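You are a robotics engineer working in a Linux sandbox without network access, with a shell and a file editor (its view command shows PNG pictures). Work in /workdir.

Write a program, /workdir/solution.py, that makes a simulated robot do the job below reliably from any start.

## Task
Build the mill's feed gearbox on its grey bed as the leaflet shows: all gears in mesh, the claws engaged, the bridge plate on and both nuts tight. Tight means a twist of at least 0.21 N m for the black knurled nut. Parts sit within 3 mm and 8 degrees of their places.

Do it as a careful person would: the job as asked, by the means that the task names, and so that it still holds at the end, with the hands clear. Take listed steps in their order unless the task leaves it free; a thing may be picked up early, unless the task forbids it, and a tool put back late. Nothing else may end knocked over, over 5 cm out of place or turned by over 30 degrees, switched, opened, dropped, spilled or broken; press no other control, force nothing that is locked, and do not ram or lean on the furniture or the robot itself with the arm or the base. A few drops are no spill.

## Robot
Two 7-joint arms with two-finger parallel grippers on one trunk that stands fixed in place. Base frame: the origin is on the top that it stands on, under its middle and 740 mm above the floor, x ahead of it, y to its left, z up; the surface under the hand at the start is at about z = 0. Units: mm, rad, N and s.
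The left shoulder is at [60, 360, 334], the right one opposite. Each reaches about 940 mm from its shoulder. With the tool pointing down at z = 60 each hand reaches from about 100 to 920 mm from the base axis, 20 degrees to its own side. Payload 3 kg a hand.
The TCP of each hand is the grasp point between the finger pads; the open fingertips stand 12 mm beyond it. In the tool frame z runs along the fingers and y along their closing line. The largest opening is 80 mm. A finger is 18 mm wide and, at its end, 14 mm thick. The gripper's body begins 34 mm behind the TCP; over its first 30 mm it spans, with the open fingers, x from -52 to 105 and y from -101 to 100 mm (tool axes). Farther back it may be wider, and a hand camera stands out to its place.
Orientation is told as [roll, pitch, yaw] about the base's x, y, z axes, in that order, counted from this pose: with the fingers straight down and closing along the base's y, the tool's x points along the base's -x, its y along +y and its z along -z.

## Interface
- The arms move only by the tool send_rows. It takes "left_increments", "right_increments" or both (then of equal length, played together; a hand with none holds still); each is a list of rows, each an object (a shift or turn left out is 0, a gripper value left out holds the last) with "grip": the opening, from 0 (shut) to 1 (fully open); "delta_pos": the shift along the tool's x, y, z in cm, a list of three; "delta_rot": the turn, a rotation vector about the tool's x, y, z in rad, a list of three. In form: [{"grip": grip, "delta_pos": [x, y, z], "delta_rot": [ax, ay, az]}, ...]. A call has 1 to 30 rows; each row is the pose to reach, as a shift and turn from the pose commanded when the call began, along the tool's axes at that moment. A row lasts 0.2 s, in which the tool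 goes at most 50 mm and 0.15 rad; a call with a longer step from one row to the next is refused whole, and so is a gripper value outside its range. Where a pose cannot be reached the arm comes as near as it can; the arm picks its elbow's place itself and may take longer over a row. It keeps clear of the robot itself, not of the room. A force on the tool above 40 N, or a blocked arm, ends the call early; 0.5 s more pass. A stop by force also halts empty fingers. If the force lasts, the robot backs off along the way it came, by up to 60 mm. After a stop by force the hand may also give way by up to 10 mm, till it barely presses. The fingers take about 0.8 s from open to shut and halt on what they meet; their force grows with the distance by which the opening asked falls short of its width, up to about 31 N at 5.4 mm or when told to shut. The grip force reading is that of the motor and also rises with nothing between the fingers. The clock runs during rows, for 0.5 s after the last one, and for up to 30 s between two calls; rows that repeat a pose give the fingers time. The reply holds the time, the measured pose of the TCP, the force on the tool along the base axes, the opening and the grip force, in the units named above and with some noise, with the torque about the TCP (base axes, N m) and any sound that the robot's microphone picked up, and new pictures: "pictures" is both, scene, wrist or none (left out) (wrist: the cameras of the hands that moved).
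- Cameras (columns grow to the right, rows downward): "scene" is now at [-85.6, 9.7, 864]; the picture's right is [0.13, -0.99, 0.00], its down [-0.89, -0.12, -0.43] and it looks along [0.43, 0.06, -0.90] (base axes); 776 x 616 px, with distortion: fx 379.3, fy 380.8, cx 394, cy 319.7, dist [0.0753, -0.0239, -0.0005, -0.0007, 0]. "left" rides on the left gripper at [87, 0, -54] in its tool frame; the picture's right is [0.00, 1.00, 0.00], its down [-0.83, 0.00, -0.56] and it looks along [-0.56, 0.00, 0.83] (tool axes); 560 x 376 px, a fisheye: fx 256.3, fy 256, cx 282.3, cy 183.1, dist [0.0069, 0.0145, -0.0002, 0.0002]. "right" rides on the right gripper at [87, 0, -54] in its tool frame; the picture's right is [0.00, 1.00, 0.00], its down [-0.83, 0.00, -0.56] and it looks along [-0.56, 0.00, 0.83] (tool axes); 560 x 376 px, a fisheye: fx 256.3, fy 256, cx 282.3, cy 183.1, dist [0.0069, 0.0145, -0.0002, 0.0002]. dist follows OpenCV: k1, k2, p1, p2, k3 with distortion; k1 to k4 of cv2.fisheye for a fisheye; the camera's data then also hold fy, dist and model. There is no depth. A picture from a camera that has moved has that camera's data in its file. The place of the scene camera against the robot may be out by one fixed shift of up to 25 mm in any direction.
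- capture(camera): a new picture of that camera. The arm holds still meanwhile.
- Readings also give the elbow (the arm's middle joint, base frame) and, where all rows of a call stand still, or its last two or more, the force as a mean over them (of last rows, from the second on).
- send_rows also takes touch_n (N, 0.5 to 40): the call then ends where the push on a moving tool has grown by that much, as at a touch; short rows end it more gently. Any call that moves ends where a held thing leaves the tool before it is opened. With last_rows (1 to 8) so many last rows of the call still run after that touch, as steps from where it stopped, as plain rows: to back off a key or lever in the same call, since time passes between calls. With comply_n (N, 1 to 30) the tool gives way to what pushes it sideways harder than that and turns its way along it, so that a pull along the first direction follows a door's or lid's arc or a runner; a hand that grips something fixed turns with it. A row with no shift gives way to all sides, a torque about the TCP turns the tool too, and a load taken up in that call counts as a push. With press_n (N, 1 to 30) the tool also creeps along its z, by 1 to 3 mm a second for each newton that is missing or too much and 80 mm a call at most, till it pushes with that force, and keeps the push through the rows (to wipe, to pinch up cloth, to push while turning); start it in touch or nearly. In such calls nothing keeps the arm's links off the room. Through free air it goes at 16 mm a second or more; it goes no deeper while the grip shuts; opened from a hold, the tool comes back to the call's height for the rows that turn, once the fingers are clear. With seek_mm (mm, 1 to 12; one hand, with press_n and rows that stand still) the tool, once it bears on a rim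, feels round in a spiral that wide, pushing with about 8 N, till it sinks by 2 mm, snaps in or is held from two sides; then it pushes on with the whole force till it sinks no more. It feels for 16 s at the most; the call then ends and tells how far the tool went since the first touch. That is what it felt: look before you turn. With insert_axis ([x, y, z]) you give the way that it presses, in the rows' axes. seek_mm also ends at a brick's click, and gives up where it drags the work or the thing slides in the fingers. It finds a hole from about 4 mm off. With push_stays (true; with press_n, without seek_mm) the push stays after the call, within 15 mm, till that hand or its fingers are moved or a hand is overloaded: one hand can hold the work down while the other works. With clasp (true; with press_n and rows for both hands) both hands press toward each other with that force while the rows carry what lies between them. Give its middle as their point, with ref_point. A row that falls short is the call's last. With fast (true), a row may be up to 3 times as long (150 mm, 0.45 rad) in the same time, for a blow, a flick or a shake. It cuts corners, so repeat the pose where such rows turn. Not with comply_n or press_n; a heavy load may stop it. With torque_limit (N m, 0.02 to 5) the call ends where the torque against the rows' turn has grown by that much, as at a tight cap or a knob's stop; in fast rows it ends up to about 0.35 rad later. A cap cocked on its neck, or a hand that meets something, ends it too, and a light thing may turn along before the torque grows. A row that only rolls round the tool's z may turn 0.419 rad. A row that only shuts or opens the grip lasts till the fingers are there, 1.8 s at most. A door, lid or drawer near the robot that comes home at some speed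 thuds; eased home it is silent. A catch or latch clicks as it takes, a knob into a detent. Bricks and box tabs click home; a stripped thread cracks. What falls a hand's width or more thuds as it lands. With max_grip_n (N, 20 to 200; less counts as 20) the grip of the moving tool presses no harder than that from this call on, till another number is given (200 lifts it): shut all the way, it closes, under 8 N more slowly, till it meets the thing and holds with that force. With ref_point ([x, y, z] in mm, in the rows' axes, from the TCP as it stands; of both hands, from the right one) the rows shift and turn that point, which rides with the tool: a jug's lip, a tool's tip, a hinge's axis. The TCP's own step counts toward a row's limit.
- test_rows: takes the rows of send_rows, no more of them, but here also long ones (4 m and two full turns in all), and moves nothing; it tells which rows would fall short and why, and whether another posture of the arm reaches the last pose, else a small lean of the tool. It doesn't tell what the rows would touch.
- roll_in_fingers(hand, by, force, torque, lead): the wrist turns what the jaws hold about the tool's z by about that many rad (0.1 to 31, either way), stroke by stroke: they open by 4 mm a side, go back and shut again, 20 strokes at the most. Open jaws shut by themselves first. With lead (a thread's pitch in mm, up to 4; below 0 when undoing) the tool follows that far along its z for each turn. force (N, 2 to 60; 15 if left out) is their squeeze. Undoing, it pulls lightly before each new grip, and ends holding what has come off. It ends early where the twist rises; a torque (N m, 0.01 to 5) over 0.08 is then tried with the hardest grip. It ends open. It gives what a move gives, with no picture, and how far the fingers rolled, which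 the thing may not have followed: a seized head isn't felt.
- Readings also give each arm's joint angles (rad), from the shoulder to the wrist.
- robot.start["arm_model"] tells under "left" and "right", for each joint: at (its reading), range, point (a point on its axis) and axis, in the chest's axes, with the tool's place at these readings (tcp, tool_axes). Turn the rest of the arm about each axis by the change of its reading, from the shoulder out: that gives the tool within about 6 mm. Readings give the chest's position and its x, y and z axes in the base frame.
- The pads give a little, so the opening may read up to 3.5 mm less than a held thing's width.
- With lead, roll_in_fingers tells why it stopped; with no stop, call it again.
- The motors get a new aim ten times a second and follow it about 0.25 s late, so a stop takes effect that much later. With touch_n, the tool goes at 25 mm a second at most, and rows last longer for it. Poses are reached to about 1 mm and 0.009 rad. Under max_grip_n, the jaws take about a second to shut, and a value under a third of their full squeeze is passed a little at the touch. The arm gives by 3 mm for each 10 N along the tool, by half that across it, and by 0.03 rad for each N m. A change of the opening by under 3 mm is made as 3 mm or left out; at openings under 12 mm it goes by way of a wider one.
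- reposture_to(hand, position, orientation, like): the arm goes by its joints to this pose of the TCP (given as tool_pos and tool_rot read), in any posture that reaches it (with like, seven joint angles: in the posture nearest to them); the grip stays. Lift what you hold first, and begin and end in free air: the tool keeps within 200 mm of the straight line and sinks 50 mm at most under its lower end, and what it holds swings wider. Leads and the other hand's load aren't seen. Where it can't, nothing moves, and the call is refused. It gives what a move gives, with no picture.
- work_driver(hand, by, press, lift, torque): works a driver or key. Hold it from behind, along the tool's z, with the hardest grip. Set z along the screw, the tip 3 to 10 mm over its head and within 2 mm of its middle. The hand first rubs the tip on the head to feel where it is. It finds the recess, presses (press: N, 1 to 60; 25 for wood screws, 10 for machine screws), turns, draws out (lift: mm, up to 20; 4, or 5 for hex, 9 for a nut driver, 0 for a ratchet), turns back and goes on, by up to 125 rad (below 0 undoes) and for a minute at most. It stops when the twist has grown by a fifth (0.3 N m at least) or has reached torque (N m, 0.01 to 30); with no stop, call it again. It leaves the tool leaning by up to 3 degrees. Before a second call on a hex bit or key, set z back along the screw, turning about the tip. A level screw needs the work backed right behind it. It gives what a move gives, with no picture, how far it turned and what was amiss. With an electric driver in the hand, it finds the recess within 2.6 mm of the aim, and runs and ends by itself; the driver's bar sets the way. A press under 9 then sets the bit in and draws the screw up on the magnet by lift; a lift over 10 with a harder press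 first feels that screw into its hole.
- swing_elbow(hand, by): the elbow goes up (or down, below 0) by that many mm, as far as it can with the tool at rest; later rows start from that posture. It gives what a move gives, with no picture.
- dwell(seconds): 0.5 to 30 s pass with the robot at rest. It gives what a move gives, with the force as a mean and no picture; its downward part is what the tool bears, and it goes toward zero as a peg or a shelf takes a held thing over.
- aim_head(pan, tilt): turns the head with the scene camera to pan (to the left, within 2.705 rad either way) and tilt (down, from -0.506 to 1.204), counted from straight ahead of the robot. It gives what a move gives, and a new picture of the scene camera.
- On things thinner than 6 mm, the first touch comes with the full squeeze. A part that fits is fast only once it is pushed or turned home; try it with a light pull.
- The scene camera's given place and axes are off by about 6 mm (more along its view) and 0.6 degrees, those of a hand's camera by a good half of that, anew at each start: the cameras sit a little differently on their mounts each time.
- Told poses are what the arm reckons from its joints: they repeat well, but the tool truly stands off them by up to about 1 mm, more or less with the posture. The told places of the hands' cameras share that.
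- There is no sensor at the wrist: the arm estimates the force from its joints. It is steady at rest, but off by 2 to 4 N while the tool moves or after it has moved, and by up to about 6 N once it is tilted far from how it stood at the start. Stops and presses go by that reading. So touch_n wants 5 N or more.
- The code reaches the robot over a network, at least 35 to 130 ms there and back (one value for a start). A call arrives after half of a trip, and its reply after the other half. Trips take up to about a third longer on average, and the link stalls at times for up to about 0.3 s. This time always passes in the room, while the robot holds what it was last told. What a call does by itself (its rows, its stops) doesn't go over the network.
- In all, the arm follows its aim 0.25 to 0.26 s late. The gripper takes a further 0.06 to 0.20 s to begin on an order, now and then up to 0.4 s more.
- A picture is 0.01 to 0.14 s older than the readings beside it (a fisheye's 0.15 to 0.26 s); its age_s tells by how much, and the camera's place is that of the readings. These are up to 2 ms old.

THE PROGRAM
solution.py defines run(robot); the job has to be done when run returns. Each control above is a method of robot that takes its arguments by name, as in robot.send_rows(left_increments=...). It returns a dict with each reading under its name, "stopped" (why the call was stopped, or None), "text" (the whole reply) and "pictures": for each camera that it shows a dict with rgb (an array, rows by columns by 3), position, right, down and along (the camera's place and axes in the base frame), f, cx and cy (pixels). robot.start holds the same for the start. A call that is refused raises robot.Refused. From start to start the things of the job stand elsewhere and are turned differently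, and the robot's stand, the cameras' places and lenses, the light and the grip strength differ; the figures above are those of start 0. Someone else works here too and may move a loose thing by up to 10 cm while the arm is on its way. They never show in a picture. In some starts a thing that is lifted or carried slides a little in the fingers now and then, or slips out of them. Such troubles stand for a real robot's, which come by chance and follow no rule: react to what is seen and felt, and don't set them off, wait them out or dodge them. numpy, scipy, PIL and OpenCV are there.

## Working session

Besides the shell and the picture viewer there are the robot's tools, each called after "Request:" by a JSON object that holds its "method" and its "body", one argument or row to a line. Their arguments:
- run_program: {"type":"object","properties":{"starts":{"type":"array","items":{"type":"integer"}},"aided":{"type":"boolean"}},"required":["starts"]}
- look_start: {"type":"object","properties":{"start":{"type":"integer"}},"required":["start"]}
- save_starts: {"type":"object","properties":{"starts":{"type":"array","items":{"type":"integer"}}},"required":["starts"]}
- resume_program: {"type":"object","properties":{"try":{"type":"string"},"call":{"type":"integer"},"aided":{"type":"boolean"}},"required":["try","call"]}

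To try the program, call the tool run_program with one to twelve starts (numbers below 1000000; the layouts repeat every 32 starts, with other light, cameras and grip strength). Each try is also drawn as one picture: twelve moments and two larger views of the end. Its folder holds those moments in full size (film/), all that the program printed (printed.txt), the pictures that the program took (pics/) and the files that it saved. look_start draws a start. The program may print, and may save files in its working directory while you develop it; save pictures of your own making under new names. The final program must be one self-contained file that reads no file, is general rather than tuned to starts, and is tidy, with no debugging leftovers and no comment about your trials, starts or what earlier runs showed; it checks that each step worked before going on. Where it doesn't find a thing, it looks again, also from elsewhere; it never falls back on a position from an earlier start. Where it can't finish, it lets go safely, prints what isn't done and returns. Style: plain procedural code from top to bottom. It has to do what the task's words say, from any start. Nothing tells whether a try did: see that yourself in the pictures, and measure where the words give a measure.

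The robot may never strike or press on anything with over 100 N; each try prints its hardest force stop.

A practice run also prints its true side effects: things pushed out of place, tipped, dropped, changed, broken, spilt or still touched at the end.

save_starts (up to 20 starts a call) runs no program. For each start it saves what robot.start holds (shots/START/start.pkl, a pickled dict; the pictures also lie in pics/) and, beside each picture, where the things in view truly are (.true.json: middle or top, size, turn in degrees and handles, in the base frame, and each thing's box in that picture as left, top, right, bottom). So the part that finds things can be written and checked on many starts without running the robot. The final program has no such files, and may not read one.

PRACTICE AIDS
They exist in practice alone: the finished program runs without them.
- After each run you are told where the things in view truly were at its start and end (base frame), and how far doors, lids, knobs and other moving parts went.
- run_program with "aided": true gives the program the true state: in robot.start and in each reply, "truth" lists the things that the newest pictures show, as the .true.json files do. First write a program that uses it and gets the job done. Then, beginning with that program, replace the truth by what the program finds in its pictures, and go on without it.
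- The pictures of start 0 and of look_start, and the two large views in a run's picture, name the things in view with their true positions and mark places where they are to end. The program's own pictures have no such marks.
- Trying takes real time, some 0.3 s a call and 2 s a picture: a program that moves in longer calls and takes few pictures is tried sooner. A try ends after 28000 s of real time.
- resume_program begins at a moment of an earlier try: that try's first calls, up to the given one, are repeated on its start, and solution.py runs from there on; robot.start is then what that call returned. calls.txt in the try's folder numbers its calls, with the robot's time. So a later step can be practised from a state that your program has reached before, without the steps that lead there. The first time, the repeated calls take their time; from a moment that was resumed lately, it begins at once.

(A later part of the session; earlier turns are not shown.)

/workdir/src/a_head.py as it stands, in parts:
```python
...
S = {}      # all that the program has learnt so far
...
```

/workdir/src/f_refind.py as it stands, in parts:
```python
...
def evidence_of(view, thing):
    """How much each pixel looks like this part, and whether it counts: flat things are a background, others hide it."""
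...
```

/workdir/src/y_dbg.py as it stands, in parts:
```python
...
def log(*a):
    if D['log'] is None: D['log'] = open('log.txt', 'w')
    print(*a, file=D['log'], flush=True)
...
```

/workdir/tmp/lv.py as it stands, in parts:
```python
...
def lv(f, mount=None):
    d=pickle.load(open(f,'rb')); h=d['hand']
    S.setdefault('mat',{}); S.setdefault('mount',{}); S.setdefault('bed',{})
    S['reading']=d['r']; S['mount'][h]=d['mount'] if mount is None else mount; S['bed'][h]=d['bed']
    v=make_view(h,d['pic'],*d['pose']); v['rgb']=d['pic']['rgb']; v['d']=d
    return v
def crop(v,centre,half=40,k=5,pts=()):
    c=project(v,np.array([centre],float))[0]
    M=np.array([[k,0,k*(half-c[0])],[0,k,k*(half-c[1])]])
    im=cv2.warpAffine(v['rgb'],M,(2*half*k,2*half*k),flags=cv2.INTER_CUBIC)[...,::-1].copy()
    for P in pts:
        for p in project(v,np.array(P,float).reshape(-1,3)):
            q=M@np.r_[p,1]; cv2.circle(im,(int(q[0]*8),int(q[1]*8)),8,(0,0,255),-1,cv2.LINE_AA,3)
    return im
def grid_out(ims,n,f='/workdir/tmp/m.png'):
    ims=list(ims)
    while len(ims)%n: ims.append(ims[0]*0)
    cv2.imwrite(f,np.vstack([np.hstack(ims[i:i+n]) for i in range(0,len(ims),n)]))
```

```bash
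cd /workdir && cat build.py tmp/ed.py tmp/seq.py tmp/mock.py tmp/g.sh tmp/lv.py; cat src/z_drop.py; nproc
```

```text
import sys,glob,re
mode=sys.argv[1]
s=''.join(open(f).read() for f in sorted(glob.glob('/workdir/src/[a-h]_*.py')))
if mode=='final':
    s=''.join(l for l in s.splitlines(True) if '#DBG' not in l).rstrip()+'\n'
else:
    s=s.rstrip()+'\n\n\n'+open('/workdir/src/y_dbg.py').read()
    if mode!='dbg': s+=open(f'/workdir/src/z_{mode}.py').read()
open('/workdir/solution.py','w').write(s)
compile(s,'solution.py','exec'); print(len(s.splitlines()),'lines')
import dis,builtins,types
ns={}; code=compile(s,'solution.py','exec'); exec(code,ns)
used=set()
def walk(c):
    for i in dis.get_instructions(c):
        if i.opname in('LOAD_GLOBAL','LOAD_NAME'):
            used.add(i.argval)
            if i.argval not in ns and not hasattr(builtins,i.argval): print('UNDEFINED',i.argval,'in',c.co_name)
    for k in c.co_consts:
        if isinstance(k,types.CodeType): walk(k)
walk(code)
if mode=='final': print('unused:',[n for n in ns if n not in used and not n.startswith('__') and n!='run'])
def edit(f,*pairs):
    f='/workdir/src/'+f; s=open(f).read()
    for x,y in pairs:
        assert s.count(x)==1,(x,s.count(x)); s=s.replace(x,y)
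    open(f,'w').write(s)
def between(f,a,b,new):
    f='/workdir/src/'+f; s=open(f).read()
    i=s.index(a); j=s.index(b,i+1) if b else len(s)
    open(f,'w').write(s[:i]+new+s[j:])
exec(open('/workdir/tmp/mock.py').read())
import glob,re,collections
L=collections.defaultdict(list)
for f in sorted(glob.glob('/workdir/runs/0[3-9]*/survey.state')):
    m=re.search(r'runs/(\d+)_start(\d+)',f); L[int(m[2])%32].append(f)
def d(p,th): return '%s %s '%(th['kind'][:6],th['place'][:2].round())+('NONE' if p is None else '%.0f %s t%.2f%s'%(p[0],p[2][0],p[3]['tilt'],'' if p[4] else ' detour'))
for k in ([int(a) for a in sys.argv[1:]] or sorted(L)):
    load(L[k][-1]); S['held']=None; S['unreached']=set(); out=[]; t0=time.time()
    for kind,n in {s[0]:n for n,s in enumerate(STEPS) if s[0]!='axle'}.items():
        for th in loose_parts(kind):
            p=best_plan(STEPS[n],[th],STEPS[:n])
            if not p or p[0]>30:
                now=best_plan(STEPS[n],[th]); out.append('EARLY '+d(p,th)+' now '+d(now,th))
                if now: th['place']=free_places(now[2],th,obstacles(now[2],th,STEPS[:-3]),[0.])[0][0]; th['yaw']=0.
    for step in STEPS:
        p=best_plan(step,loose_parts(step[0])); th=p[1] if p else loose_parts(step[0])[0]
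        if not p or p[0]>16 or not p[4]: out.append(d(p,th))
        th.update(place=on_bed(S['hands'][0],step[1],step[2]),yaw=S['bed'][S['hands'][0]][2],loose=False)
    print('L%d'%k,'%.0fs'%(time.time()-t0),'; '.join(out),flush=True)
import sys,pickle,time
exec(open('/workdir/solution.py').read())
log=print
def load(path):
    S.clear(); S.update(pickle.load(open(path,'rb'))); S['reading']={}; S['views']=[]
def show(p): return p and ('%.1f'%p[0],p[2],p[3]['name'],'later',np.array(p[3]['later']),p[4])
for d in "$@"; do echo == $d; grep -E "LET FALL|DROPPED|CANDIDATE|FAILED|MOVED|put down|refused|ON PIN|turned|STOP|SOUND|SLID|PLATE|lean [1-9].* cost" $d/log.txt | grep -v "it sank and bears" | sed 's/; the commanded pose.*//; s/stopped in row [0-9]* ([a-z]* hand)://; s/1\.5707963267948966/1.57/; s/3\.141592653589793/3.14/; s/  */ /g' | cut -c1-170 | head -${N:-40}; done
import sys,glob,pickle
exec(open('/workdir/solution.py').read())
def lv(f, mount=None):
    d=pickle.load(open(f,'rb')); h=d['hand']
    S.setdefault('mat',{}); S.setdefault('mount',{}); S.setdefault('bed',{})
    S['reading']=d['r']; S['mount'][h]=d['mount'] if mount is None else mount; S['bed'][h]=d['bed']
    v=make_view(h,d['pic'],*d['pose']); v['rgb']=d['pic']['rgb']; v['d']=d
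    return v
def crop(v,centre,half=40,k=5,pts=()):
    c=project(v,np.array([centre],float))[0]
    M=np.array([[k,0,k*(half-c[0])],[0,k,k*(half-c[1])]])
    im=cv2.warpAffine(v['rgb'],M,(2*half*k,2*half*k),flags=cv2.INTER_CUBIC)[...,::-1].copy()
    for P in pts:
        for p in project(v,np.array(P,float).reshape(-1,3)):
            q=M@np.r_[p,1]; cv2.circle(im,(int(q[0]*8),int(q[1]*8)),8,(0,0,255),-1,cv2.LINE_AA,3)
    return im
def grid_out(ims,n,f='/workdir/tmp/m.png'):
    ims=list(ims)
    while len(ims)%n: ims.append(ims[0]*0)
    cv2.imwrite(f,np.vstack([np.hstack(ims[i:i+n]) for i in range(0,len(ims),n)]))
_rise = rise
RNG = np.random.default_rng()
P_DROP = .45
def rise(hand, z=APPROACH_HEIGHT):
    held = S['held']
    if held and not held.get('judged'):
        held['judged'] = True
        thing = held['thing']
        if not thing.get('was_dropped') and RNG.random() < P_DROP:
            thing['was_dropped'] = True
            pos = S['aim'][hand][0]
            up = RNG.uniform(15, 110)
            log('LET FALL', thing['kind'], 'from %.0f' % up)
            move(hand, at_height(pos, pos[2] + up))
            if up > 25 and RNG.random() < .4:
                move(hand, S['aim'][hand][0] + 12 * heading(RNG.uniform(0, 7)))
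            S['held'] = None
            set_opening(hand, held['width'] + 4)
            S['held'] = held
            set_opening(hand, 0.)
    _rise(hand, z)
2
```

```bash
cd /workdir && grep -B4 "ON PIN" runs/0[3-4]*/log.txt | grep -E "ON PIN|DROPPED|down" | sed 's/runs\///; s/\/log.txt//; s/  */ /g' | cut -c1-190 | grep -B1 "ON PIN" | grep -v '^--' | head -90
```

```text
033_start33- down [ 0.12 -0.18 23.11] stopped in row 3 ( [-0.3, 1.2, 1.8]
033_start33: ON PIN bush [266.93 -94.81 18.4 ] 0.83 0.33 [([267.0, -95.0, 44.0], [20.0, 67.0], 0, -150.0)]
033_start33- down [-0.16 0.25 51.1 ] stopped in row 4 ( [1.0, -4.4, 3.5]
033_start33: ON PIN cream gear [267.19 -95.03 45.6 ] 0.52 0.82 [([267.0, -95.0, 56.0], [47.0, 66.0], 0, -39.0)]
040_start100- down [ 0.31 0.01 46. ] stopped in row 3 ( [1.7, 1.8, -1.0]
040_start100: ON PIN brass gear [266.77 -41.78 40.4 ] 0.69 0.48 [([267.0, -43.0, 54.0], [42.0, 66.0], 0, -147.0)]
040_start100- down [ 0.2 0. 26.7] [-0.3, 1.0, 0.7]
040_start100: ON PIN pillar [ 266.98 -156.78 19.3 ] 0.64 0.66 [([267.0, -158.0, 44.0], [20.0, 68.0], 0, 4.0)]
040_start101-DROPPED axle [267.05 -42.7 92.4 ] 258.4 stopped in row 1 (right hand): the held thing left the tool; the commanded pose is now the measured one
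040_start101: ON PIN axle [266.8 -42.52 11.2 ] 0.29 0.05 [([267.0, -53.0, 25.0], [18.0, 32.0], 90, -177.0)]
040_start101-DROPPED axle [256.08 -90.14 32.64] 376.9 stopped in row 2 (left hand): the force on the tool passed its limit at 40 N (the readings are from after the stop); the commanded pose 
040_start101: ON PIN axle [267.28 -94.9 20.6 ] 0.21 0.01 []
040_start96- down [-1.08 -0.01 46.2 ] stopped in row 3 ( [0.3, -0.9, 3.3]
040_start96: ON PIN brass gear [267.84 56.85 46.8 ] 0.70 0.49 [([268.0, 57.0, 59.0], [47.0, 71.0], 0, 119.0)]
040_start99- down [ 0.43 -0.33 50.1 ] stopped in row 4 ( [-1.4, 0.0, -0.8]
040_start99: ON PIN cream gear [266.56 -94.99 46.7 ] 0.54 0.75 [([267.0, -95.0, 56.0], [47.0, 66.0], 0, -108.0)]
042_start116- down [-0.09 0.19 44.6 ] stopped in row 4 ( [0.0, 0.1, -0.1]
042_start116: ON PIN brass gear [266.97 -42.3 49.4 ] 0.60 0.45 [([267.0, -43.0, 54.0], [42.0, 66.0], 0, 123.0)]
```

```bash
cd /workdir && grep -h "DROPPED" runs/0[3-4]*/log.txt | sed 's/  */ /g' | cut -c1-110 | head -70; echo; grep -n "brass" runs/042_start116/log.txt | cut -c1-200 | head -30
```

```text
DROPPED spacer [241.55 -95.58 133.5 ] 455.8 stopped in row 4 (left hand): the held thing left the tool; the co
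DROPPED pillar [517.72 264.65 123.7 ] 701.8 stopped in row 4 (left hand): the held thing left the tool; the co
DROPPED pillar [230.62 358.5 86.5 ] 764.0 stopped in row 3 (left hand): the held thing left the tool; the comm
DROPPED nut [ 405.61 -250.24 106.1 ] 873.4 stopped in row 3 (right hand): the held thing left the tool; the co
DROPPED bush [445.35 180.14 96.3 ] 261.6 stopped in row 4 (left hand): the held thing left the tool; the comma
DROPPED bush [369.52 352.84 153.5 ] 327.1 stopped in row 2 (left hand): the held thing left the tool; the comm
DROPPED pillar [ 445.02 -192.47 96.5 ] 552.2 stopped in row 4 (right hand): the held thing left the tool; the 
DROPPED nut [ 337.5 -138.4 147.5] 1060.4 None
DROPPED pillar [132.99 202.94 119.91] 653.1 stopped in row 4 (left hand): the held thing left the tool; the co
DROPPED bush [342.7 -40.27 62.5 ] 288.6 None
DROPPED bush [342.4 -41. 122.7] 326.1 stopped in row 4 (right hand): the held thing left the tool; the command
DROPPED bush [348.66 47.57 102.9 ] 400.7 None
DROPPED axle [206.72 203.66 108.3 ] 164.3 None
DROPPED axle [235.58 140.14 34. ] 160.7 None
DROPPED axle [242.4 306.22 107.2 ] 203.6 None
DROPPED axle [258.76 590.81 90. ] 172.9 None
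DROPPED axle [132.44 36.44 97. ] 205.7 None
DROPPED axle [319.41 117.9 130.77] 371.2 stopped in row 4 (right hand): the held thing left the tool; the comm
DROPPED bush [148.86 243.7 53.1 ] 564.3 None
DROPPED steel gear [507.33 129.75 88.54] 903.2 None
DROPPED spacer [ 464.19 -123.84 92. ] 973.3 None
DROPPED brass gear [ 471.26 -487.42 38.7 ] 1071.7 None
DROPPED brass gear [ 465.22 -404.26 180.6 ] 1109.1 stopped (right hand): the held thing left the tool; the com
DROPPED plate [399.75 -59.15 138.1 ] 1287.3 stopped in row 4 (left hand): the held thing left the tool; the co
DROPPED nut [398.77 200.24 74.2 ] 1352.3 None
DROPPED axle [288.47 265.41 114.3 ] 158.7 None
DROPPED bush [353.96 80.23 153.6 ] 314.6 stopped (right hand): the held thing left the tool; the commanded pos
DROPPED bush [371.45 81.97 56. ] 359.0 None
DROPPED bush [480.34 430.08 51.8 ] 483.2 None
DROPPED brass gear [ 323.19 -204.15 74.9 ] 723.0 None
DROPPED cream gear [ 223.39 -194.94 33.3 ] 796.4 None
DROPPED cream gear [ 303.5 -195.14 181.1 ] 834.2 stopped in row 3 (left hand): the held thing left the tool; t
DROPPED pillar [492.68 71.33 85.9 ] 929.3 None
DROPPED plate [ 87.77 59.8 109.22] 1057.8 stopped in row 3 (right hand): the held thing left the tool; the com
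DROPPED nut [355.79 193.9 52.6 ] 1350.2 None
DROPPED axle [231.4 214.97 101.9 ] 161.6 stopped in row 3 (right hand): the held thing left the tool; the comm
DROPPED axle [237.33 220.37 58.8 ] 198.3 stopped in row 2 (right hand): the held thing left the tool; the comm
DROPPED axle [242.57 262.03 89.7 ] 278.7 None
DROPPED axle [245.98 292.04 65.5 ] 505.4 None
DROPPED axle [250.08 271.5 70.8 ] 167.1 None
DROPPED axle [246.46 299.44 90.3 ] 238.6 None
DROPPED axle [275.17 203.66 102.2 ] 215.9 stopped in row 3 (right hand): the held thing left the tool; the com
DROPPED axle [267.05 -42.7 92.4 ] 258.4 stopped in row 1 (right hand): the held thing left the tool; the comma
DROPPED axle [256.08 -90.14 32.64] 376.9 stopped in row 2 (left hand): the force on the tool passed its limit 
DROPPED bush [109.56 210.23 109.1 ] 473.3 stopped in row 4 (left hand): the held thing left the tool; the comm
DROPPED bush [440.34 231.37 158.73] 644.3 stopped in row 4 (left hand): the held thing left the tool; the comm
DROPPED pillar [540.13 319.61 120.1 ] 1015.1 stopped in row 4 (left hand): the held thing left the tool; the c
DROPPED plate [460.01 -0.25 119.3 ] 1111.1 stopped in row 4 (right hand): the held thing left the tool; the co
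DROPPED axle [346.1 212.05 161.2 ] 227.8 stopped (left hand): the held thing left the tool; the commanded pose

10:stock brass gear [ 194.   -334.24    0.  ] 0.33 err 2.0
21:later brass gear [ 194.   -334.24    0.  ] 35.91576788805912
22:('brass gear', 0.0, 42.0) right (0.85, 0.0, 0.0, 58.0, -14) [ 194.   -334.24    0.  ] lean 0.00 cost 18.5 True t 139.6
25:   fit brass gear [ 193.2  -335.94    0.  ] moved [-0.8 -1.7  0. ] 0.00 score 0.73 truth 0.2
32:   put down brass gear [ 439.67 -202.15    0.  ] yaw 0.00 lean 0.00 cost 8.5 z 0.0
127:('brass gear', 0.0, 42.0) right (0.0, 0.0, 0.0, 58.0, 0) [ 439.67 -202.15    0.  ] lean 0.00 cost 1.4 True t 643.1
128:   fit brass gear [ 438.97 -202.95    0.  ] moved [-0.7 -0.8  0. ] 0.00 score 0.78 truth 0.1
144:   ON PIN brass gear [266.97 -42.3   49.4 ] 0.60 0.45 [([267.0, -43.0, 54.0], [42.0, 66.0], 0, 123.0)]
145:('brass gear', 0.0, 42.0) right (0.0, 0.0, 0.0, 58.0, 0) [266.97 -42.3   49.4 ] lean 0.00 cost 1.3 True t 757.9
146:   fit brass gear [261.97 -45.3   49.4 ] moved [-5. -3.  0.] 0.00 score 0.65 truth 5.5
149:('brass gear', 0.0, 42.0) left (0.0, 0.0, 0.0, 58.0, 0) [261.97 -45.3   49.4 ] lean 0.00 cost 16.8 True t 777.7
150:   fit brass gear [264.27 -37.8   49.4 ] moved [2.3 7.5 0. ] 0.00 score 0.58 truth 4.5
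153:('brass gear', 0.0, 42.0) right (0.0, 0.0, 0.0, 38.0, 0) [264.27 -37.8   49.4 ] lean 0.00 cost 32.2 True t 805.7
154:   fit brass gear [270.67 -43.2   49.4 ] moved [ 6.4 -5.4  0. ] 0.00 score 0.61 truth 4.8
157:('brass gear', 0.0, 42.0) left (0.0, 0.0, 0.0, 38.0, 0) [270.67 -43.2   49.4 ] lean 0.00 cost 48.2 True t 832.2
158:   fit brass gear [266.47 -36.6   49.4 ] moved [-4.2  6.6  0. ] 0.00 score 0.60 truth 5.4
161:('brass gear', 0.0, 42.0) right (0.2, 0.0, 0.0, 58.0, -4) [266.47 -36.6   49.4 ] lean 0.00 cost 63.1 True t 858.7
162:   fit brass gear [269.57 -41.6   49.4 ] moved [ 3.1 -5.   0. ] 0.00 score 0.66 truth 2.6
165:('brass gear', 0.0, 42.0) left (0.2, 0.0, 0.0, 58.0, -4) [269.57 -41.6   49.4 ] lean 0.00 cost 78.7 True t 885.7
166:   fit brass gear [265.47 -37.9   49.4 ] moved [-4.1  3.7  0. ] 0.00 score 0.69 truth 4.4
169:('brass gear', 0.0, 42.0) right (0.2, 0.0, 0.0, 38.0, -6) [265.47 -37.9   49.4 ] lean 0.00 cost 93.6 True t 913.7
170:   fit brass gear [271.37 -43.7   49.4 ] moved [ 5.9 -5.8  0. ] 0.00 score 0.65 truth 4.7
173:('brass gear', 0.0, 42.0) left (0.2, 0.0, 0.0, 38.0, -6) [271.37 -43.7   49.4 ] lean 0.00 cost 109.7 True t 940.7
174:   fit brass gear [263.87 -39.5   49.4 ] moved [-7.5  4.2  0. ] 0.00 score 0.69 truth 4.8
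177:('brass gear', 0.0, 42.0) right (0.35, 0.0, 0.0, 38.0, -11) [263.87 -39.5   49.4 ] lean 0.00 cost 125.1 True t 966.1
178:   fit brass gear [270.07 -44.5   49.4 ] moved [ 6.2 -5.   0. ] 0.00 score 0.71 truth 3.2
181:('brass gear', 0.0, 42.0) right (-0.35, 0.0, 0.0, 38.0, 11) [270.07 -44.5   49.4 ] lean 0.00 cost 140.4 True t 990.9
182:   fit brass gear [275.37 -49.7   49.4 ] moved [ 5.3 -5.2  0. ] 0.00 score 0.64 truth 10.7
185:('brass gear', 0.0, 42.0) right (0.35, 0.0, 0.0, 58.0, -7) [275.37 -49.7   49.4 ] lean 0.00 cost 156.0 True t 1011.5
186:   fit brass gear [269.47 -46.8   49.4 ] moved [-5.9  2.9  0. ] 0.00 score 0.69 truth 5.0
```

```bash
cd /workdir && grep -B32 -A14 "ON PIN" runs/040_start96/log.txt | sed 's/  */ /g' | cut -c1-170; echo; grep -B16 "ON PIN" runs/042_start116/log.txt | sed 's/  */ /g' | cut -c1-170
```

```text
 fit steel gear [468.9 12.85 0. ] moved [-1.1 0. 0. ] 0.00 score 0.56 truth 0.2
 try lean 0.00 yaw 0.00 floor 0 [468.9 12.85 11.5 ] filled 0.70 [0.56] [0.3] spread 0.0 => 0.99
 try lean 1.57 yaw 0.26 floor 0 [436.4 10.35 37. ] filled 0.52 [0.31] [0.01] spread 0.0 => 0.53
 try lean 3.14 yaw 0.00 floor 0 [464.1 13.75 11.5 ] filled 0.65 [0.45] [0.13] spread 0.0 => 0.77
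 try lean 1.57 yaw 5.50 floor 0 [454.8 19.65 37. ] filled 0.49 [0.28] [-0.02] spread 0.0 => 0.47
 grip left width 27.6 [-0.6 -0.25 0.1 ]
 down [ 0.72 -1. 31.2 ] stopped in row 5 ( [0.7, -3.2, -0.8]
 STOP send_rows stopped in row 5 (left hand): it sank and bears again, or is held from two sides; the commanded pose is now the measured one [array([ 145.1, -852.9, 379.8
 SEEK [268.67 55.86 24.8 ] 492.8 stopped in row 5 (left hand): it sank and bears again, or is held from two sides; the commanded pose is now the measured one
 down [-0.28 -0.34 24.5 ] [-0.7, 0.2, 2.9]
SAVE step8 t 497.6
('spacer', -52.5, 24.0) left (0.2, 0.0, 0.0, 38.0, -5) [242. -95.15 0. ] lean 0.00 cost 21.7 True t 497.6
 fit spacer [242.1 -97.05 0. ] moved [ 0.1 -1.9 0. ] 0.00 score 0.86 truth 1.5
 try lean 0.00 yaw 0.00 floor 0 [242.1 -97.15 11.5 ] filled 0.33 [0.86] [0.49] spread 0.0 => 0.82
 try lean 1.57 yaw 0.00 floor 0 [243.7 -95.05 12. ] filled 0.38 [0.66] [0.31] spread 0.0 => 0.69
 try lean 0.00 yaw 0.00 floor 10 [242.5 -90.45 21.5 ] filled 0.30 [0.71] [0.36] spread 0.0 => 0.66
 try lean 1.57 yaw 0.00 floor 10 [243.4 -88.65 22. ] filled 0.34 [0.7] [0.39] spread 0.0 => 0.73
 try lean 0.00 yaw 0.00 floor 20 [243.4 -85.85 31.5 ] filled 0.26 [0.52] [0.19] spread 0.0 => 0.45
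 try lean 1.57 yaw 0.00 floor 20 [242.3 -84.95 32. ] filled 0.30 [0.58] [0.25] spread 0.0 => 0.55
 grip left width 23.8 [-0.4 -0.05 -0.25]
 down [ 0.41 0.25 23.7 ] [1.6, -1.3, 2.3]
SAVE step9 t 534.1
('brass gear', 0.0, 42.0) left (0.85, 0.0, 0.0, 58.0, -14) [ 216. -273.15 0. ] lean 0.00 cost 18.8 True t 534.1
 fit brass gear [ 215.7 -274.65 0. ] moved [-0.3 -1.5 0. ] 0.00 score 0.74 truth 0.8
 try lean 0.00 yaw 0.00 floor 0 [ 215.5 -275.25 12. ] filled 0.69 [0.74] [0.52] spread 0.0 => 1.21
 try lean 1.57 yaw 2.09 floor 0 [ 213.1 -270.85 22. ] filled 0.43 [0.69] [0.42] spread 0.0 => 0.85
 try lean 3.14 yaw 0.00 floor 0 [ 215.4 -275.15 12. ] filled 0.68 [0.84] [0.46] spread 0.0 => 1.14
 try lean 1.57 yaw 5.50 floor 0 [ 217.9 -279.15 22. ] filled 0.43 [0.68] [0.59] spread 0.0 => 1.02
 grip left width 43.7 [-0.06 0.21 -0.18]
 down [ 0.47 0.24 47.68] stopped in row 26 [2.3, -1.8, 1.3]
 SEEK [270.35 57.18 46.5 ] 583.0 None
 down [-1.08 -0.01 46.2 ] stopped in row 3 ( [0.3, -0.9, 3.3]
 ON PIN brass gear [267.84 56.85 46.8 ] 0.70 0.49 [([268.0, 57.0, 59.0], [47.0, 71.0], 0, 119.0)]
('brass gear', 0.0, 42.0) left (0.0, 0.0, 0.0, 58.0, 0) [267.84 56.85 46.8 ] lean 0.00 cost 1.4 True t 594.2
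 fit brass gear [268.84 56.85 46.8 ] moved [1. 0. 0.] 0.00 score 0.70 truth 0.8
 grip left width 43.7 [-0.34 -0.45 0.3 ]
 down [ 0.06 0.1 46.7 ] stopped in row 26 [-0.3, -0.5, 1.3]
 down [-0.2 -0.13 42. ] [-0.2, 0.9, 4.5]
SAVE step10 t 625.9
('cream gear', -52.5, 47.0) right (0.0, 0.0, 0.0, 41.0, 0) [358. -55.15 0. ] lean 0.00 cost 1.8 True t 625.9
 fit cream gear [357.6 -55.45 0. ] moved [-0.4 -0.3 0. ] 0.00 score 0.66 truth 0.7
 try lean 0.00 yaw 0.00 floor 0 [357.6 -55.45 9.5 ] filled 0.74 [0.66] [0.41] spread 0.0 => 1.15
 try lean 1.57 yaw 0.26 floor 0 [391.6 -51.75 34.5 ] filled 0.61 [0.37] [0.08] spread 0.0 => 0.69
 try lean 3.14 yaw 0.00 floor 0 [357.2 -55.35 9.5 ] filled 0.71 [0.63] [0.27] spread 0.0 => 0.98
 try lean 1.57 yaw 5.76 floor 0 [389.4 -70.15 34.5 ] filled 0.63 [0.39] [0.1] spread 0.0 => 0.73
 grip right width 26.9 [0.1 0.35 0.1 ]
 down [-0.02 0.36 46.7 ] [-0.7, -1.5, 4.4]

 fit brass gear [ 438.97 -202.95 0. ] moved [-0.7 -0.8 0. ] 0.00 score 0.78 truth 0.1
 try lean 0.00 yaw 0.00 floor 0 [ 438.97 -202.95 12. ] filled 0.68 [0.78] [0.54] spread 0.0 => 1.22
 try lean 1.57 yaw 0.79 floor 0 [ 432.67 -208.55 22. ] filled 0.64 [0.72] [0.41] spread 0.0 => 1.05
 try lean 3.14 yaw 0.00 floor 0 [ 438.37 -203.85 12. ] filled 0.67 [0.76] [0.43] spread 0.0 => 1.10
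 try lean 1.57 yaw 3.93 floor 0 [ 430.57 -209.35 22. ] filled 0.66 [0.75] [0.5] spread 0.0 => 1.15
 grip right width 43.3 [0.03 0.05 0. ]
 down [ 0.57 -0.17 49.7 ] stopped in row 4 ( [-1.0, 0.7, -0.3]
 SEEK [269.07 -40.41 50.2 ] 688.3 None
 down [-0.4 -0.2 49.9] stopped in row 4 ( [-3.5, -0.6, -0.9]
 down [ 0.9 -0.11 50.9 ] stopped in row 3 ( [-3.5, 0.4, -0.7]
 down [-0.09 -0.05 45.3 ] stopped in row 3 ( [-1.7, 0.4, -0.4]
 SEEK [267.18 -43.35 44.6 ] 723.5 None
 down [-0.02 0.26 44.6 ] stopped in row 4 ( [-0.9, 1.9, 0.6]
 down [-0.18 0.23 44.6 ] stopped in row 3 ( [-1.5, 1.0, 0.4]
 down [-0.03 0.01 44.6 ] stopped in row 4 ( [-0.3, 1.5, -0.4]
 down [-0.09 0.19 44.6 ] stopped in row 4 ( [0.0, 0.1, -0.1]
 ON PIN brass gear [266.97 -42.3 49.4 ] 0.60 0.45 [([267.0, -43.0, 54.0], [42.0, 66.0], 0, 123.0)]
```

```bash
cd /workdir && cat > tmp/st1.py <<'E'
import glob,re,collections,numpy as np
R=collections.defaultdict(list)
for f in sorted(glob.glob('runs/04*/log.txt')+glob.glob('runs/03[7-9]*/log.txt')):
    L=open(f).read().splitlines()
    for i,l in enumerate(L):
        m=re.match(r'   fit (.*?) \[.*score (\S+) truth (\S+)',l)
        if not m: continue
        T=[]; j=i+1
        while j<len(L) and 'try lean' in L[j] and len(re.findall(r'\[([^\]]*)\]',L[j])[1].split())==1:
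            t=re.search(r'lean (\S+) .*=> (\S+)',L[j]); T.append((float(t[1]),float(t[2]))); j+=1
        if not T: continue
        up=max(s for a,s in T if a==0); ly=max(s for a,s in T if 0<a<3); dn=max([s for a,s in T if a>3] or [-1])
        R[m[1]].append((ly-up,dn-up,f,i,m[3]))
for k,v in R.items():
    a=np.array([x[:2] for x in v]); print(k,len(v),'lying-up top',np.sort(a[:,0])[::-1][:6].round(2),'down-up top',np.sort(a[:,1])[::-1][:6].round(2))
    for x in v:
        if max(x[:2])>0: print('    ',np.round(x[:2],2),x[2:])
E
python3 tmp/st1.py
```

```text
bush 76 lying-up top [-0.28 -0.33 -0.34 -0.34 -0.34 -0.35] down-up top [-0.41 -0.43 -0.45 -0.46 -0.46 -0.47]
black gear 22 lying-up top [-0.19 -0.21 -0.23 -0.23 -0.23 -0.24] down-up top [-0.23 -0.24 -0.25 -0.27 -0.31 -0.32]
steel gear 28 lying-up top [-0.26 -0.33 -0.37 -0.37 -0.38 -0.39] down-up top [ 0.   -0.04 -0.07 -0.08 -0.12 -0.14]
spacer 19 lying-up top [-0.09 -0.1  -0.12 -0.12 -0.12 -0.13] down-up top [-1.75 -1.75 -1.76 -1.78 -1.78 -1.79]
brass gear 26 lying-up top [-0.07 -0.09 -0.1  -0.1  -0.1  -0.11] down-up top [ 0.   -0.06 -0.07 -0.09 -0.09 -0.12]
cream gear 23 lying-up top [-0.37 -0.38 -0.41 -0.42 -0.42 -0.43] down-up top [-0.03 -0.09 -0.16 -0.17 -0.18 -0.18]
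pillar 37 lying-up top [-0.43 -0.48 -0.5  -0.5  -0.5  -0.5 ] down-up top [-2.04 -2.07 -2.08 -2.08 -2.08 -2.1 ]
nut 36 lying-up top [-0.17 -0.19 -0.2  -0.2  -0.21 -0.21] down-up top [-0.17 -0.22 -0.23 -0.23 -0.23 -0.23]
```

```bash
cd /workdir && cat src/z_t6.py; head -c 3000 runs/043_start122/log.txt; echo; head -c 2500 runs/043_start122/printed.txt; grep -h "test_rows" runs/04[0-2]*/log.txt | sed 's/.*\] //' | cut -c1-120 | sed 's/[0-9.]\+/N/g' | sort | uniq -c | sort -rn | head
```

```text
import re
CASES=[('042_start122','nut',(165,313)),('042_start124','bush',(70,250)),('042_start140','spacer',(184,290)),('042_start140','pillar',(214,377))]
def run(robot):
    begin(robot); out=[]; shown=set()
    restore(robot,'042_start122/survey'); S['aim']={h:pose(h) for h in HANDS}; S['working']=None; S['bed']={h:np.array([267.,0.,1.57]) for h in HANDS}; S['things']=[]
    for hand in HANDS:
        log(travel(hand,*around_shoulder(hand,.9,450.,250.)), pose('left')[0], pose('right')[0])
        for path,kind,near in CASES:
            st=pickle.load(open('/workdir/runs/%s/survey.state'%path,'rb'))
            th=[t for t in st['things'] if t['kind']==kind and apart(t['place'],near)<6][0]
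            pts=np.vstack([cloud(t) for t in st['things'] if t is not th]); body=robot_body(hand)
            for tilt in (-.55,-.35,0.,.35,.55,.7,.85,.95,1.1,1.25,1.45):
                h0=THINGS[kind]['grips'][0][1]; sin,cos=abs(np.sin(tilt)),np.cos(tilt)
                z=max(h0+9*sin+12*cos-12,least_height(tilt)); line=''
                for yaw in ALL_YAWS:
                    axes=tool_axes(yaw,tilt); pos=th['place']+z*UP+max(12*sin-9*cos,0)*np.sign(tilt)*heading(yaw)
                    gb=gaps(body,pos,axes,40.).min(); gt=gaps(pts,pos,axes,40.).min()
                    c=np.hypot(*(pos-150*axes[:,2]-shoulder('left'))[:2])
                    if c<135: line+=' '; continue
                    t=call('test_rows',**{hand+'_increments':[row_to(hand,pos,axes)]})['text']
                    k='Y' if 'fall short' not in t else 'n' if 'no clear posture' in t or 'no posture' in t else 'A' if 'another posture' in t else '?'
                    if k not in shown: shown.add(k); log(k,t[:600])
                    line+= k if k not in 'YA' or gt>0 else k.lower() if k=='Y' else 'a'
                    out.append((path,kind,hand,tilt,yaw,pos,k,gb,gt,bool(posture(hand,pos,axes)),t))
                log(hand,kind,'%5.2f'%tilt,'z %.0f'%z,'|'+line+'|')
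    pickle.dump(out,open('probe.pkl','wb'))
True [144.9 852.7 379.5] [339.1  -7.3 249.6]
n right hand would fall short: row 1 (row 1: the arm would meet the robot's body; short by 98.0 mm and 0.157 rad; no clear posture reaches the last pose from here)
right nut -0.55 z 25 |     nnnnnnnnnnnn       |
right nut -0.35 z 19 |      nnnnnnnnnn        |
right nut  0.00 z 17 |                        |
right nut  0.35 z 19 |nnnn              nnnnnn|
right nut  0.55 z 20 |nnnnn            nnnnnnn|
right nut  0.70 z 20 |nnnnnn          nnnnnnnn|
right nut  0.85 z 20 |nnnnnn          nnnnnnnn|
Y every row is in reach
right nut  0.95 z 22 |nnnnnn         nnnnnnnyy|
right nut  1.10 z 31 |nnnnnnn        nnnnnnnyy|
right nut  1.25 z 40 |nnnnnnn        nnnnnnnyy|
right nut  1.45 z 51 |ynnnnnn        nnnnnnyyy|
right bush -0.55 z 45 | nnnnnnnnnnnn           |
right bush -0.35 z 44 |  nnnnnnnnnn            |
right bush  0.00 z 42 |                        |
right bush  0.35 z 44 |              nnnnnnnnnn|
right bush  0.55 z 45 |n            nnnnnnnnnnn|
right bush  0.70 z 45 |n           nnnnnnnnnnnn|
right bush  0.85 z 45 |nn          nnnnnnnnnnnn|
right bush  0.95 z 44 |nn         nnnnnnnnnnnnn|
right bush  1.10 z 43 |nnn        nnnnnnnnynnnn|
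right bush  1.25 z 42 |nnn        nnnnnnnnynnnn|
right bush  1.45 z 51 |nnn        nnnnnnnnynnnn|
right spacer -0.55 z 29 |   nnnnyyyyyyynnnn      |
right spacer -0.35 z 28 |   nnnnnYYyYYnnnnn      |
right spacer  0.00 z 26 |nnnnnnnnnnnnnnnnnnnnnnnn|
right spacer  0.35 z 28 |nnnnnn         nnnnnnnnn|
right spacer  0.55 z 29 |nnnnnn         nnnnnnnnn|
right spacer  0.70 z 29 |nynnnn         nnnnYnnnn|
right spacer  0.85 z 29 |yynnnn         nnnnyyyyy|
right spacer  0.95 z 28 |yynnnnn        nnnnyyyyy|
right spacer  1.10 z 31 |yynnnnn       nnnnnyyyyy|
right spacer  1.25 z 40 |ynnnnnn       nnnnnyyyyy|
right spacer  1.45 z 51 |ynnnnnn       nnnnnyyyyy|
right pillar -0.55 z 45 |     nnnnyyyynnnnnnnn   |
right pillar -0.35 z 44 |     nnnnnyynnnnnnnnn   |
right pillar  0.00 z 42 |nnnnnnnnnnnnnnnnnnnnnnnn|
right pillar  0.35 z 44 |nnnnnnnnn        nnnnnnn|
right pillar  0.55 z 45 |nnnnnnnnn        nnnnyyn|
right pillar  0.70 z 45 |ynnnnnnnn        nnnnyyy|
right pillar  0.85 z 45 |nnnnnnnnn        nnnnyyy|
right pillar  0.95 z 44 |nnnnnnnnn        nnnyyyy|
right pillar  1.10 z 43 |nnnnnnnnn       nnnnyyyy|
right pillar  1.25 z 42 |nnnnnnnnn       nnnnyyyy|
right pillar  1.45 z 51 |nnnnnnnnnn      nnnnyyyn|
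True [339.4   7.2 250.4] [ 145.1 -852.9  380.3]
left nut -0.55 z 25 |     nnnnnnnnnnnn       |
left nut -0.35 z 19 |      nnnnnnnnnn        |
left nut  0.00 z 17 |                        |
left nut  0.35 z 19 |nnnn              nnnnnn|
left nut  0.55 z 20 |nnnnn            nnnnnnn|
left nut  0.70 z 20 |nnnnnn          nnnnnnnn|
left nut  0.85 z 20 |nnnnnn          nnnnnnnn|
left nut  0.95 z 22 |nnnnnn         nnnnnnnyy|
left nut  1.10 z 31 |nnnnnnn        nnnnnnnyy|
left nut  1.25 z 40 |nnnnnnn        nnnnnnnyy|
left nut  1.45 z 51 |ynnnnnn        nnnnnnyyy|
left bush -0.
      7 row N (row N: the arm would meet the robot's body; short by N mm and N rad; another posture of the arm r
      5 row N, N (row N: the arm would meet the other arm; short by N mm and N rad; another posture of the arm r
      4 row N, N (row N: the arm would meet the other arm; short by N mm and N rad; another posture of the arm 
      2 row N, N (row N: the arm would meet the robot's body; short by N mm and N rad; another posture of the ar
      2 row N, N (row N: the arm would meet the robot's body; short by N mm and N rad; another posture of the a
      2 row N, N (row N: the arm would meet the other arm; short by N mm and N rad; no clear posture reaches th
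      2 row N, N (row N: the arm would meet the other arm; short by N mm and N rad; another posture of the arm rea
      2 row N (row N: the arm would meet the robot's body; short by N mm and N rad; no clear posture reaches the
      2 row N (row N: the arm would meet the other arm; short by N mm and N rad; no clear posture reaches the la
      1 row N (row N: the arm would meet the robot's body; short by N mm and N rad; no clear posture reaches th
```

```bash
cd /workdir && grep -n -E "CANDIDATE|DROPPED|FAILED|TOUCHED|STOP|cost" runs/040_start101/log.txt | sed 's/  */ /g; s/1\.5707963267948966/1.57/' | cut -c1-200 | head -60; ls runs/040_start101 | grep close | head -30
```

```text
22:('plate', -7.5, 68.0) right (0.0, 0.0, 0.0, 32.0, 0) [340. -50.4 0. ] lean 0.00 cost 20.1 True t 134.3
26: put down plate [460.29 157.74 0. ] yaw 1.05 lean 0.00 cost 3.7 z 0.0
28:('axle', 52.5, 5.0) right (0.0, 0.0, 0.0, 24.0, 0) [259.66 165.09 6. ] lean 0.00 cost 1.5 True t 174.1
33:('axle', 0.0, 5.0) right (0.0, 0.0, 0.0, 24.0, 0) [276. 201.6 6. ] lean 0.00 cost 1.6 True t 200.2
36: STOP send_rows stopped in row 3 (right hand): the held thing left the tool; the commanded pose is now the measured one [array([275. , 203.5, 165.2]), array([146. , 852.8, 379.7])]
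37:DROPPED axle [275.17 203.66 102.2 ] 215.9 stopped in row 3 (right hand): the held thing left the tool; the commanded pose is now the measured one
44: CANDIDATE axle [275.17 203.66 0. ] 0.18 [241.07 190.76 5. ] lean 1.57 yaw 1.21 truly [([278.0, 203.0, 44.0], 7)]
45: CANDIDATE axle [275.17 203.66 0. ] 0.63 [282.76 203.57 44. ] lean 0.00 yaw 0.00 truly [([278.0, 203.0, 44.0], 7)]
46:('axle', 0.0, 5.0) right (0.0, 0.0, 0.0, 24.0, 0) [282.76 203.57 6. ] lean 0.00 cost 1.7 True t 233.3
49: STOP send_rows stopped in row 1 (right hand): the held thing left the tool; the commanded pose is now the measured one [array([266.8, -43.4, 155.8]), array([146.1, 852.7, 379.7])]
50:DROPPED axle [267.05 -42.7 92.4 ] 258.4 stopped in row 1 (right hand): the held thing left the tool; the commanded pose is now the measured one
54: CANDIDATE axle [267.05 -42.7 0. ] 0.61 [267.05 -52.6 25. ] lean 1.57 yaw 1.61 truly [([267.0, -53.0, 25.0], 90)]
55: CANDIDATE axle [267.05 -42.7 0. ] 0.15 [314.91 -29.13 46.02] lean 0.62 yaw 1.53 truly [([267.0, -53.0, 25.0], 90)]
56:('axle', 0.0, 5.0) right (0.0, 0.0, 0.0, 24.0, 0) [292.34 238.11 6. ] lean 0.00 cost 1.7 True t 280.8
60: STOP send_rows stopped in row 5 (right hand): it sank and bears again, or is held from two sides; the commanded pose is now the measured one [array([268.4, -45.2, 83. ]), array([146.1, 852.6, 379.
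63: STOP send_rows stopped in row 5 (right hand): it sank and bears again, or is held from two sides; the commanded pose is now the measured one [array([266.7, -40.5, 68. ]), array([146.1, 852.6, 379.
67:('axle', -52.5, 5.0) right (0.85, 1.57, 0.0, 90.0, -4) [268.57 -90.57 25. ] lean 1.57 cost 75.1 False t 325.9
69: STOP send_rows stopped in row 1 (right hand): the force on the tool passed its limit at 43 N (the readings are from after the stop); the commanded pose is now the me [array([268.3, -42.9, 37. ]), 
71: PICK FAILED [-0.92 12.49 0.82] stopped in row 1 (right hand): the force on the tool passed its limit at 43 N (the readings are from after the stop); the commanded pose is now the measured one 9.1
72:('axle', -52.5, 5.0) left (0.55, 3.141592653589793, -0.6, 24.0, -33) [268.41 -94.01 25. ] lean 1.57 cost 90.5 False t 344.9
80:('axle', -52.5, 5.0) left (0.55, 3.141592653589793, -0.3, 24.0, -37) [268.41 -94.01 25. ] lean 1.57 cost 107.7 False t 353.7
88: STOP send_rows stopped in row 2 (left hand): the force on the tool passed its limit at 40 N (the readings are from after the stop); the commanded pose is now the mea [array([ 145.9, -852.9, 379.9]
89:DROPPED axle [256.08 -90.14 32.64] 376.9 stopped in row 2 (left hand): the force on the tool passed its limit at 40 N (the readings are from after the stop); the commanded pose is now the measured 
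95: CANDIDATE axle [256.08 -90.14 0. ] 0.52 [260.38 -52.54 25. ] lean 1.57 yaw 2.01 truly [([260.0, -53.0, 25.0], 90)]
96: CANDIDATE axle [256.08 -90.14 0. ] 0.45 [258.67 -49.22 25.65] lean 1.14 yaw -1.39 truly [([260.0, -53.0, 25.0], 90)]
100: CANDIDATE axle [255. -42.4 0. ] 0.39 [261.6 -53.6 25. ] lean 1.57 yaw 2.01 truly [([260.0, -53.0, 25.0], 90)]
101: CANDIDATE axle [255. -42.4 0. ] 0.18 [223.89 17.77 28.85] lean 0.94 yaw -1.29 truly [([260.0, -53.0, 25.0], 90)]
110: CANDIDATE axle [687. 164.6 0. ] 0.43 [698.3 121.4 5. ] lean 1.57 yaw -0.04 truly [([260.0, -53.0, 25.0], 90)]
120: CANDIDATE axle [264. 89.6 0. ] 0.19 [292.1 161.4 5. ] lean 1.57 yaw 0.89 truly [([260.0, -53.0, 25.0], 90)]
121: CANDIDATE axle [264. 89.6 0. ] 0.57 [263.12 113.44 40.85] lean 0.64 yaw -2.24 truly [([260.0, -53.0, 25.0], 90)]
131: CANDIDATE axle [ 267. -186.52 0. ] -0.08 [ 261.6 -196.02 38. ] lean 0.00 yaw 0.00 truly [([260.0, -53.0, 25.0], 90)]
132: CANDIDATE axle [ 267. -186.52 0. ] 0.15 [ 255.67 -172.83 34.03] lean 0.61 yaw 2.30 truly [([260.0, -53.0, 25.0], 90)]
135: CANDIDATE axle [258. -51.52 0. ] 0.40 [261.5 -53.32 25. ] lean 1.57 yaw 2.01 truly [([260.0, -53.0, 25.0], 90)]
136: CANDIDATE axle [258. -51.52 0. ] 0.13 [229.63 1.42 43.06] lean 0.97 yaw -1.29 truly [([260.0, -53.0, 25.0], 90)]
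141: CANDIDATE axle [288. 146.48 0. ] 0.15 [289.1 160.78 5. ] lean 1.57 yaw 1.13 truly [([260.0, -53.0, 25.0], 90)]
142: CANDIDATE axle [288. 146.48 0. ] 0.48 [315.59 218.25 10.17] lean 1.12 yaw 1.43 truly [([260.0, -53.0, 25.0], 90)]
152: CANDIDATE axle [ 267. -186.52 0. ] -0.09 [ 261.7 -196.02 38. ] lean 0.00 yaw 0.00 truly [([260.0, -53.0, 25.0], 90)]
153: CANDIDATE axle [ 267. -186.52 0. ] 0.17 [ 254.15 -170.75 38.53] lean 0.61 yaw 2.29 truly [([260.0, -53.0, 25.0], 90)]
156: CANDIDATE axle [255. -48.52 0. ] 0.39 [261.7 -53.72 25. ] lean 1.57 yaw 2.01 truly [([260.0, -53.0, 25.0], 90)]
157: CANDIDATE axle [255. -48.52 0. ] 0.18 [224.21 17.26 29.53] lean 0.95 yaw -1.30 truly [([260.0, -53.0, 25.0], 90)]
166: CANDIDATE axle [285. 143.48 0. ] 0.33 [287.1 169.78 25. ] lean 1.57 yaw 1.17 truly [([260.0, -53.0, 25.0], 90)]
167: CANDIDATE axle [285. 143.48 0. ] 0.40 [259.52 96.17 31.3 ] lean 0.88 yaw 2.00 truly [([260.0, -53.0, 25.0], 90)]
v036_close_axle.pkl
v037_close_axle.pkl
v041_close_axle.pkl
v042_close_axle.pkl
v050_close_axle.pkl
v051_close_axle.pkl
v054_close_axle.pkl
v055_close_axle.pkl
v056_close_axle.pkl
v057_close_axle.pkl
v058_close_axle.pkl
v073_close_axle.pkl
v074_close_axle.pkl
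v075_close_axle.pkl
v076_close_axle.pkl
v077_close_axle.pkl
v078_close_axle.pkl
v093_close_axle.pkl
v094_close_axle.pkl
v095_close_axle.pkl
v096_close_axle.pkl
v097_close_axle.pkl
v098_close_axle.pkl
```

```bash
cd /workdir && python3 build.py dbg && cat > tmp/v1.py <<'E'
exec(open('/workdir/tmp/lv.py').read())
ims=[]
for n in (41,42,50,51,54,55):
    v=lv('/workdir/runs/040_start101/v%03d_close_axle.pkl'%n); S['things']=v['d']['things']
    ims.append(crop(v,(262,-53,25),half=90,k=2))
for n in (41,42,50,51,54,55):
    v=lv('/workdir/runs/040_start101/v%03d_close_axle.pkl'%n); S['things']=v['d']['things']
    th=[t for t in S['things'] if t['kind']=='axle' and t['loose']][0]
    e,w=evidence_of(v,th); v['rgb']=np.uint8(np.dstack([e*w*255,e*w*255,e*w*200+55*(1-w)]))
    ims.append(crop(v,(262,-53,25),half=90,k=2))
grid_out(ims,3)
E
python3 tmp/v1.py
```

```text
1720 lines
```

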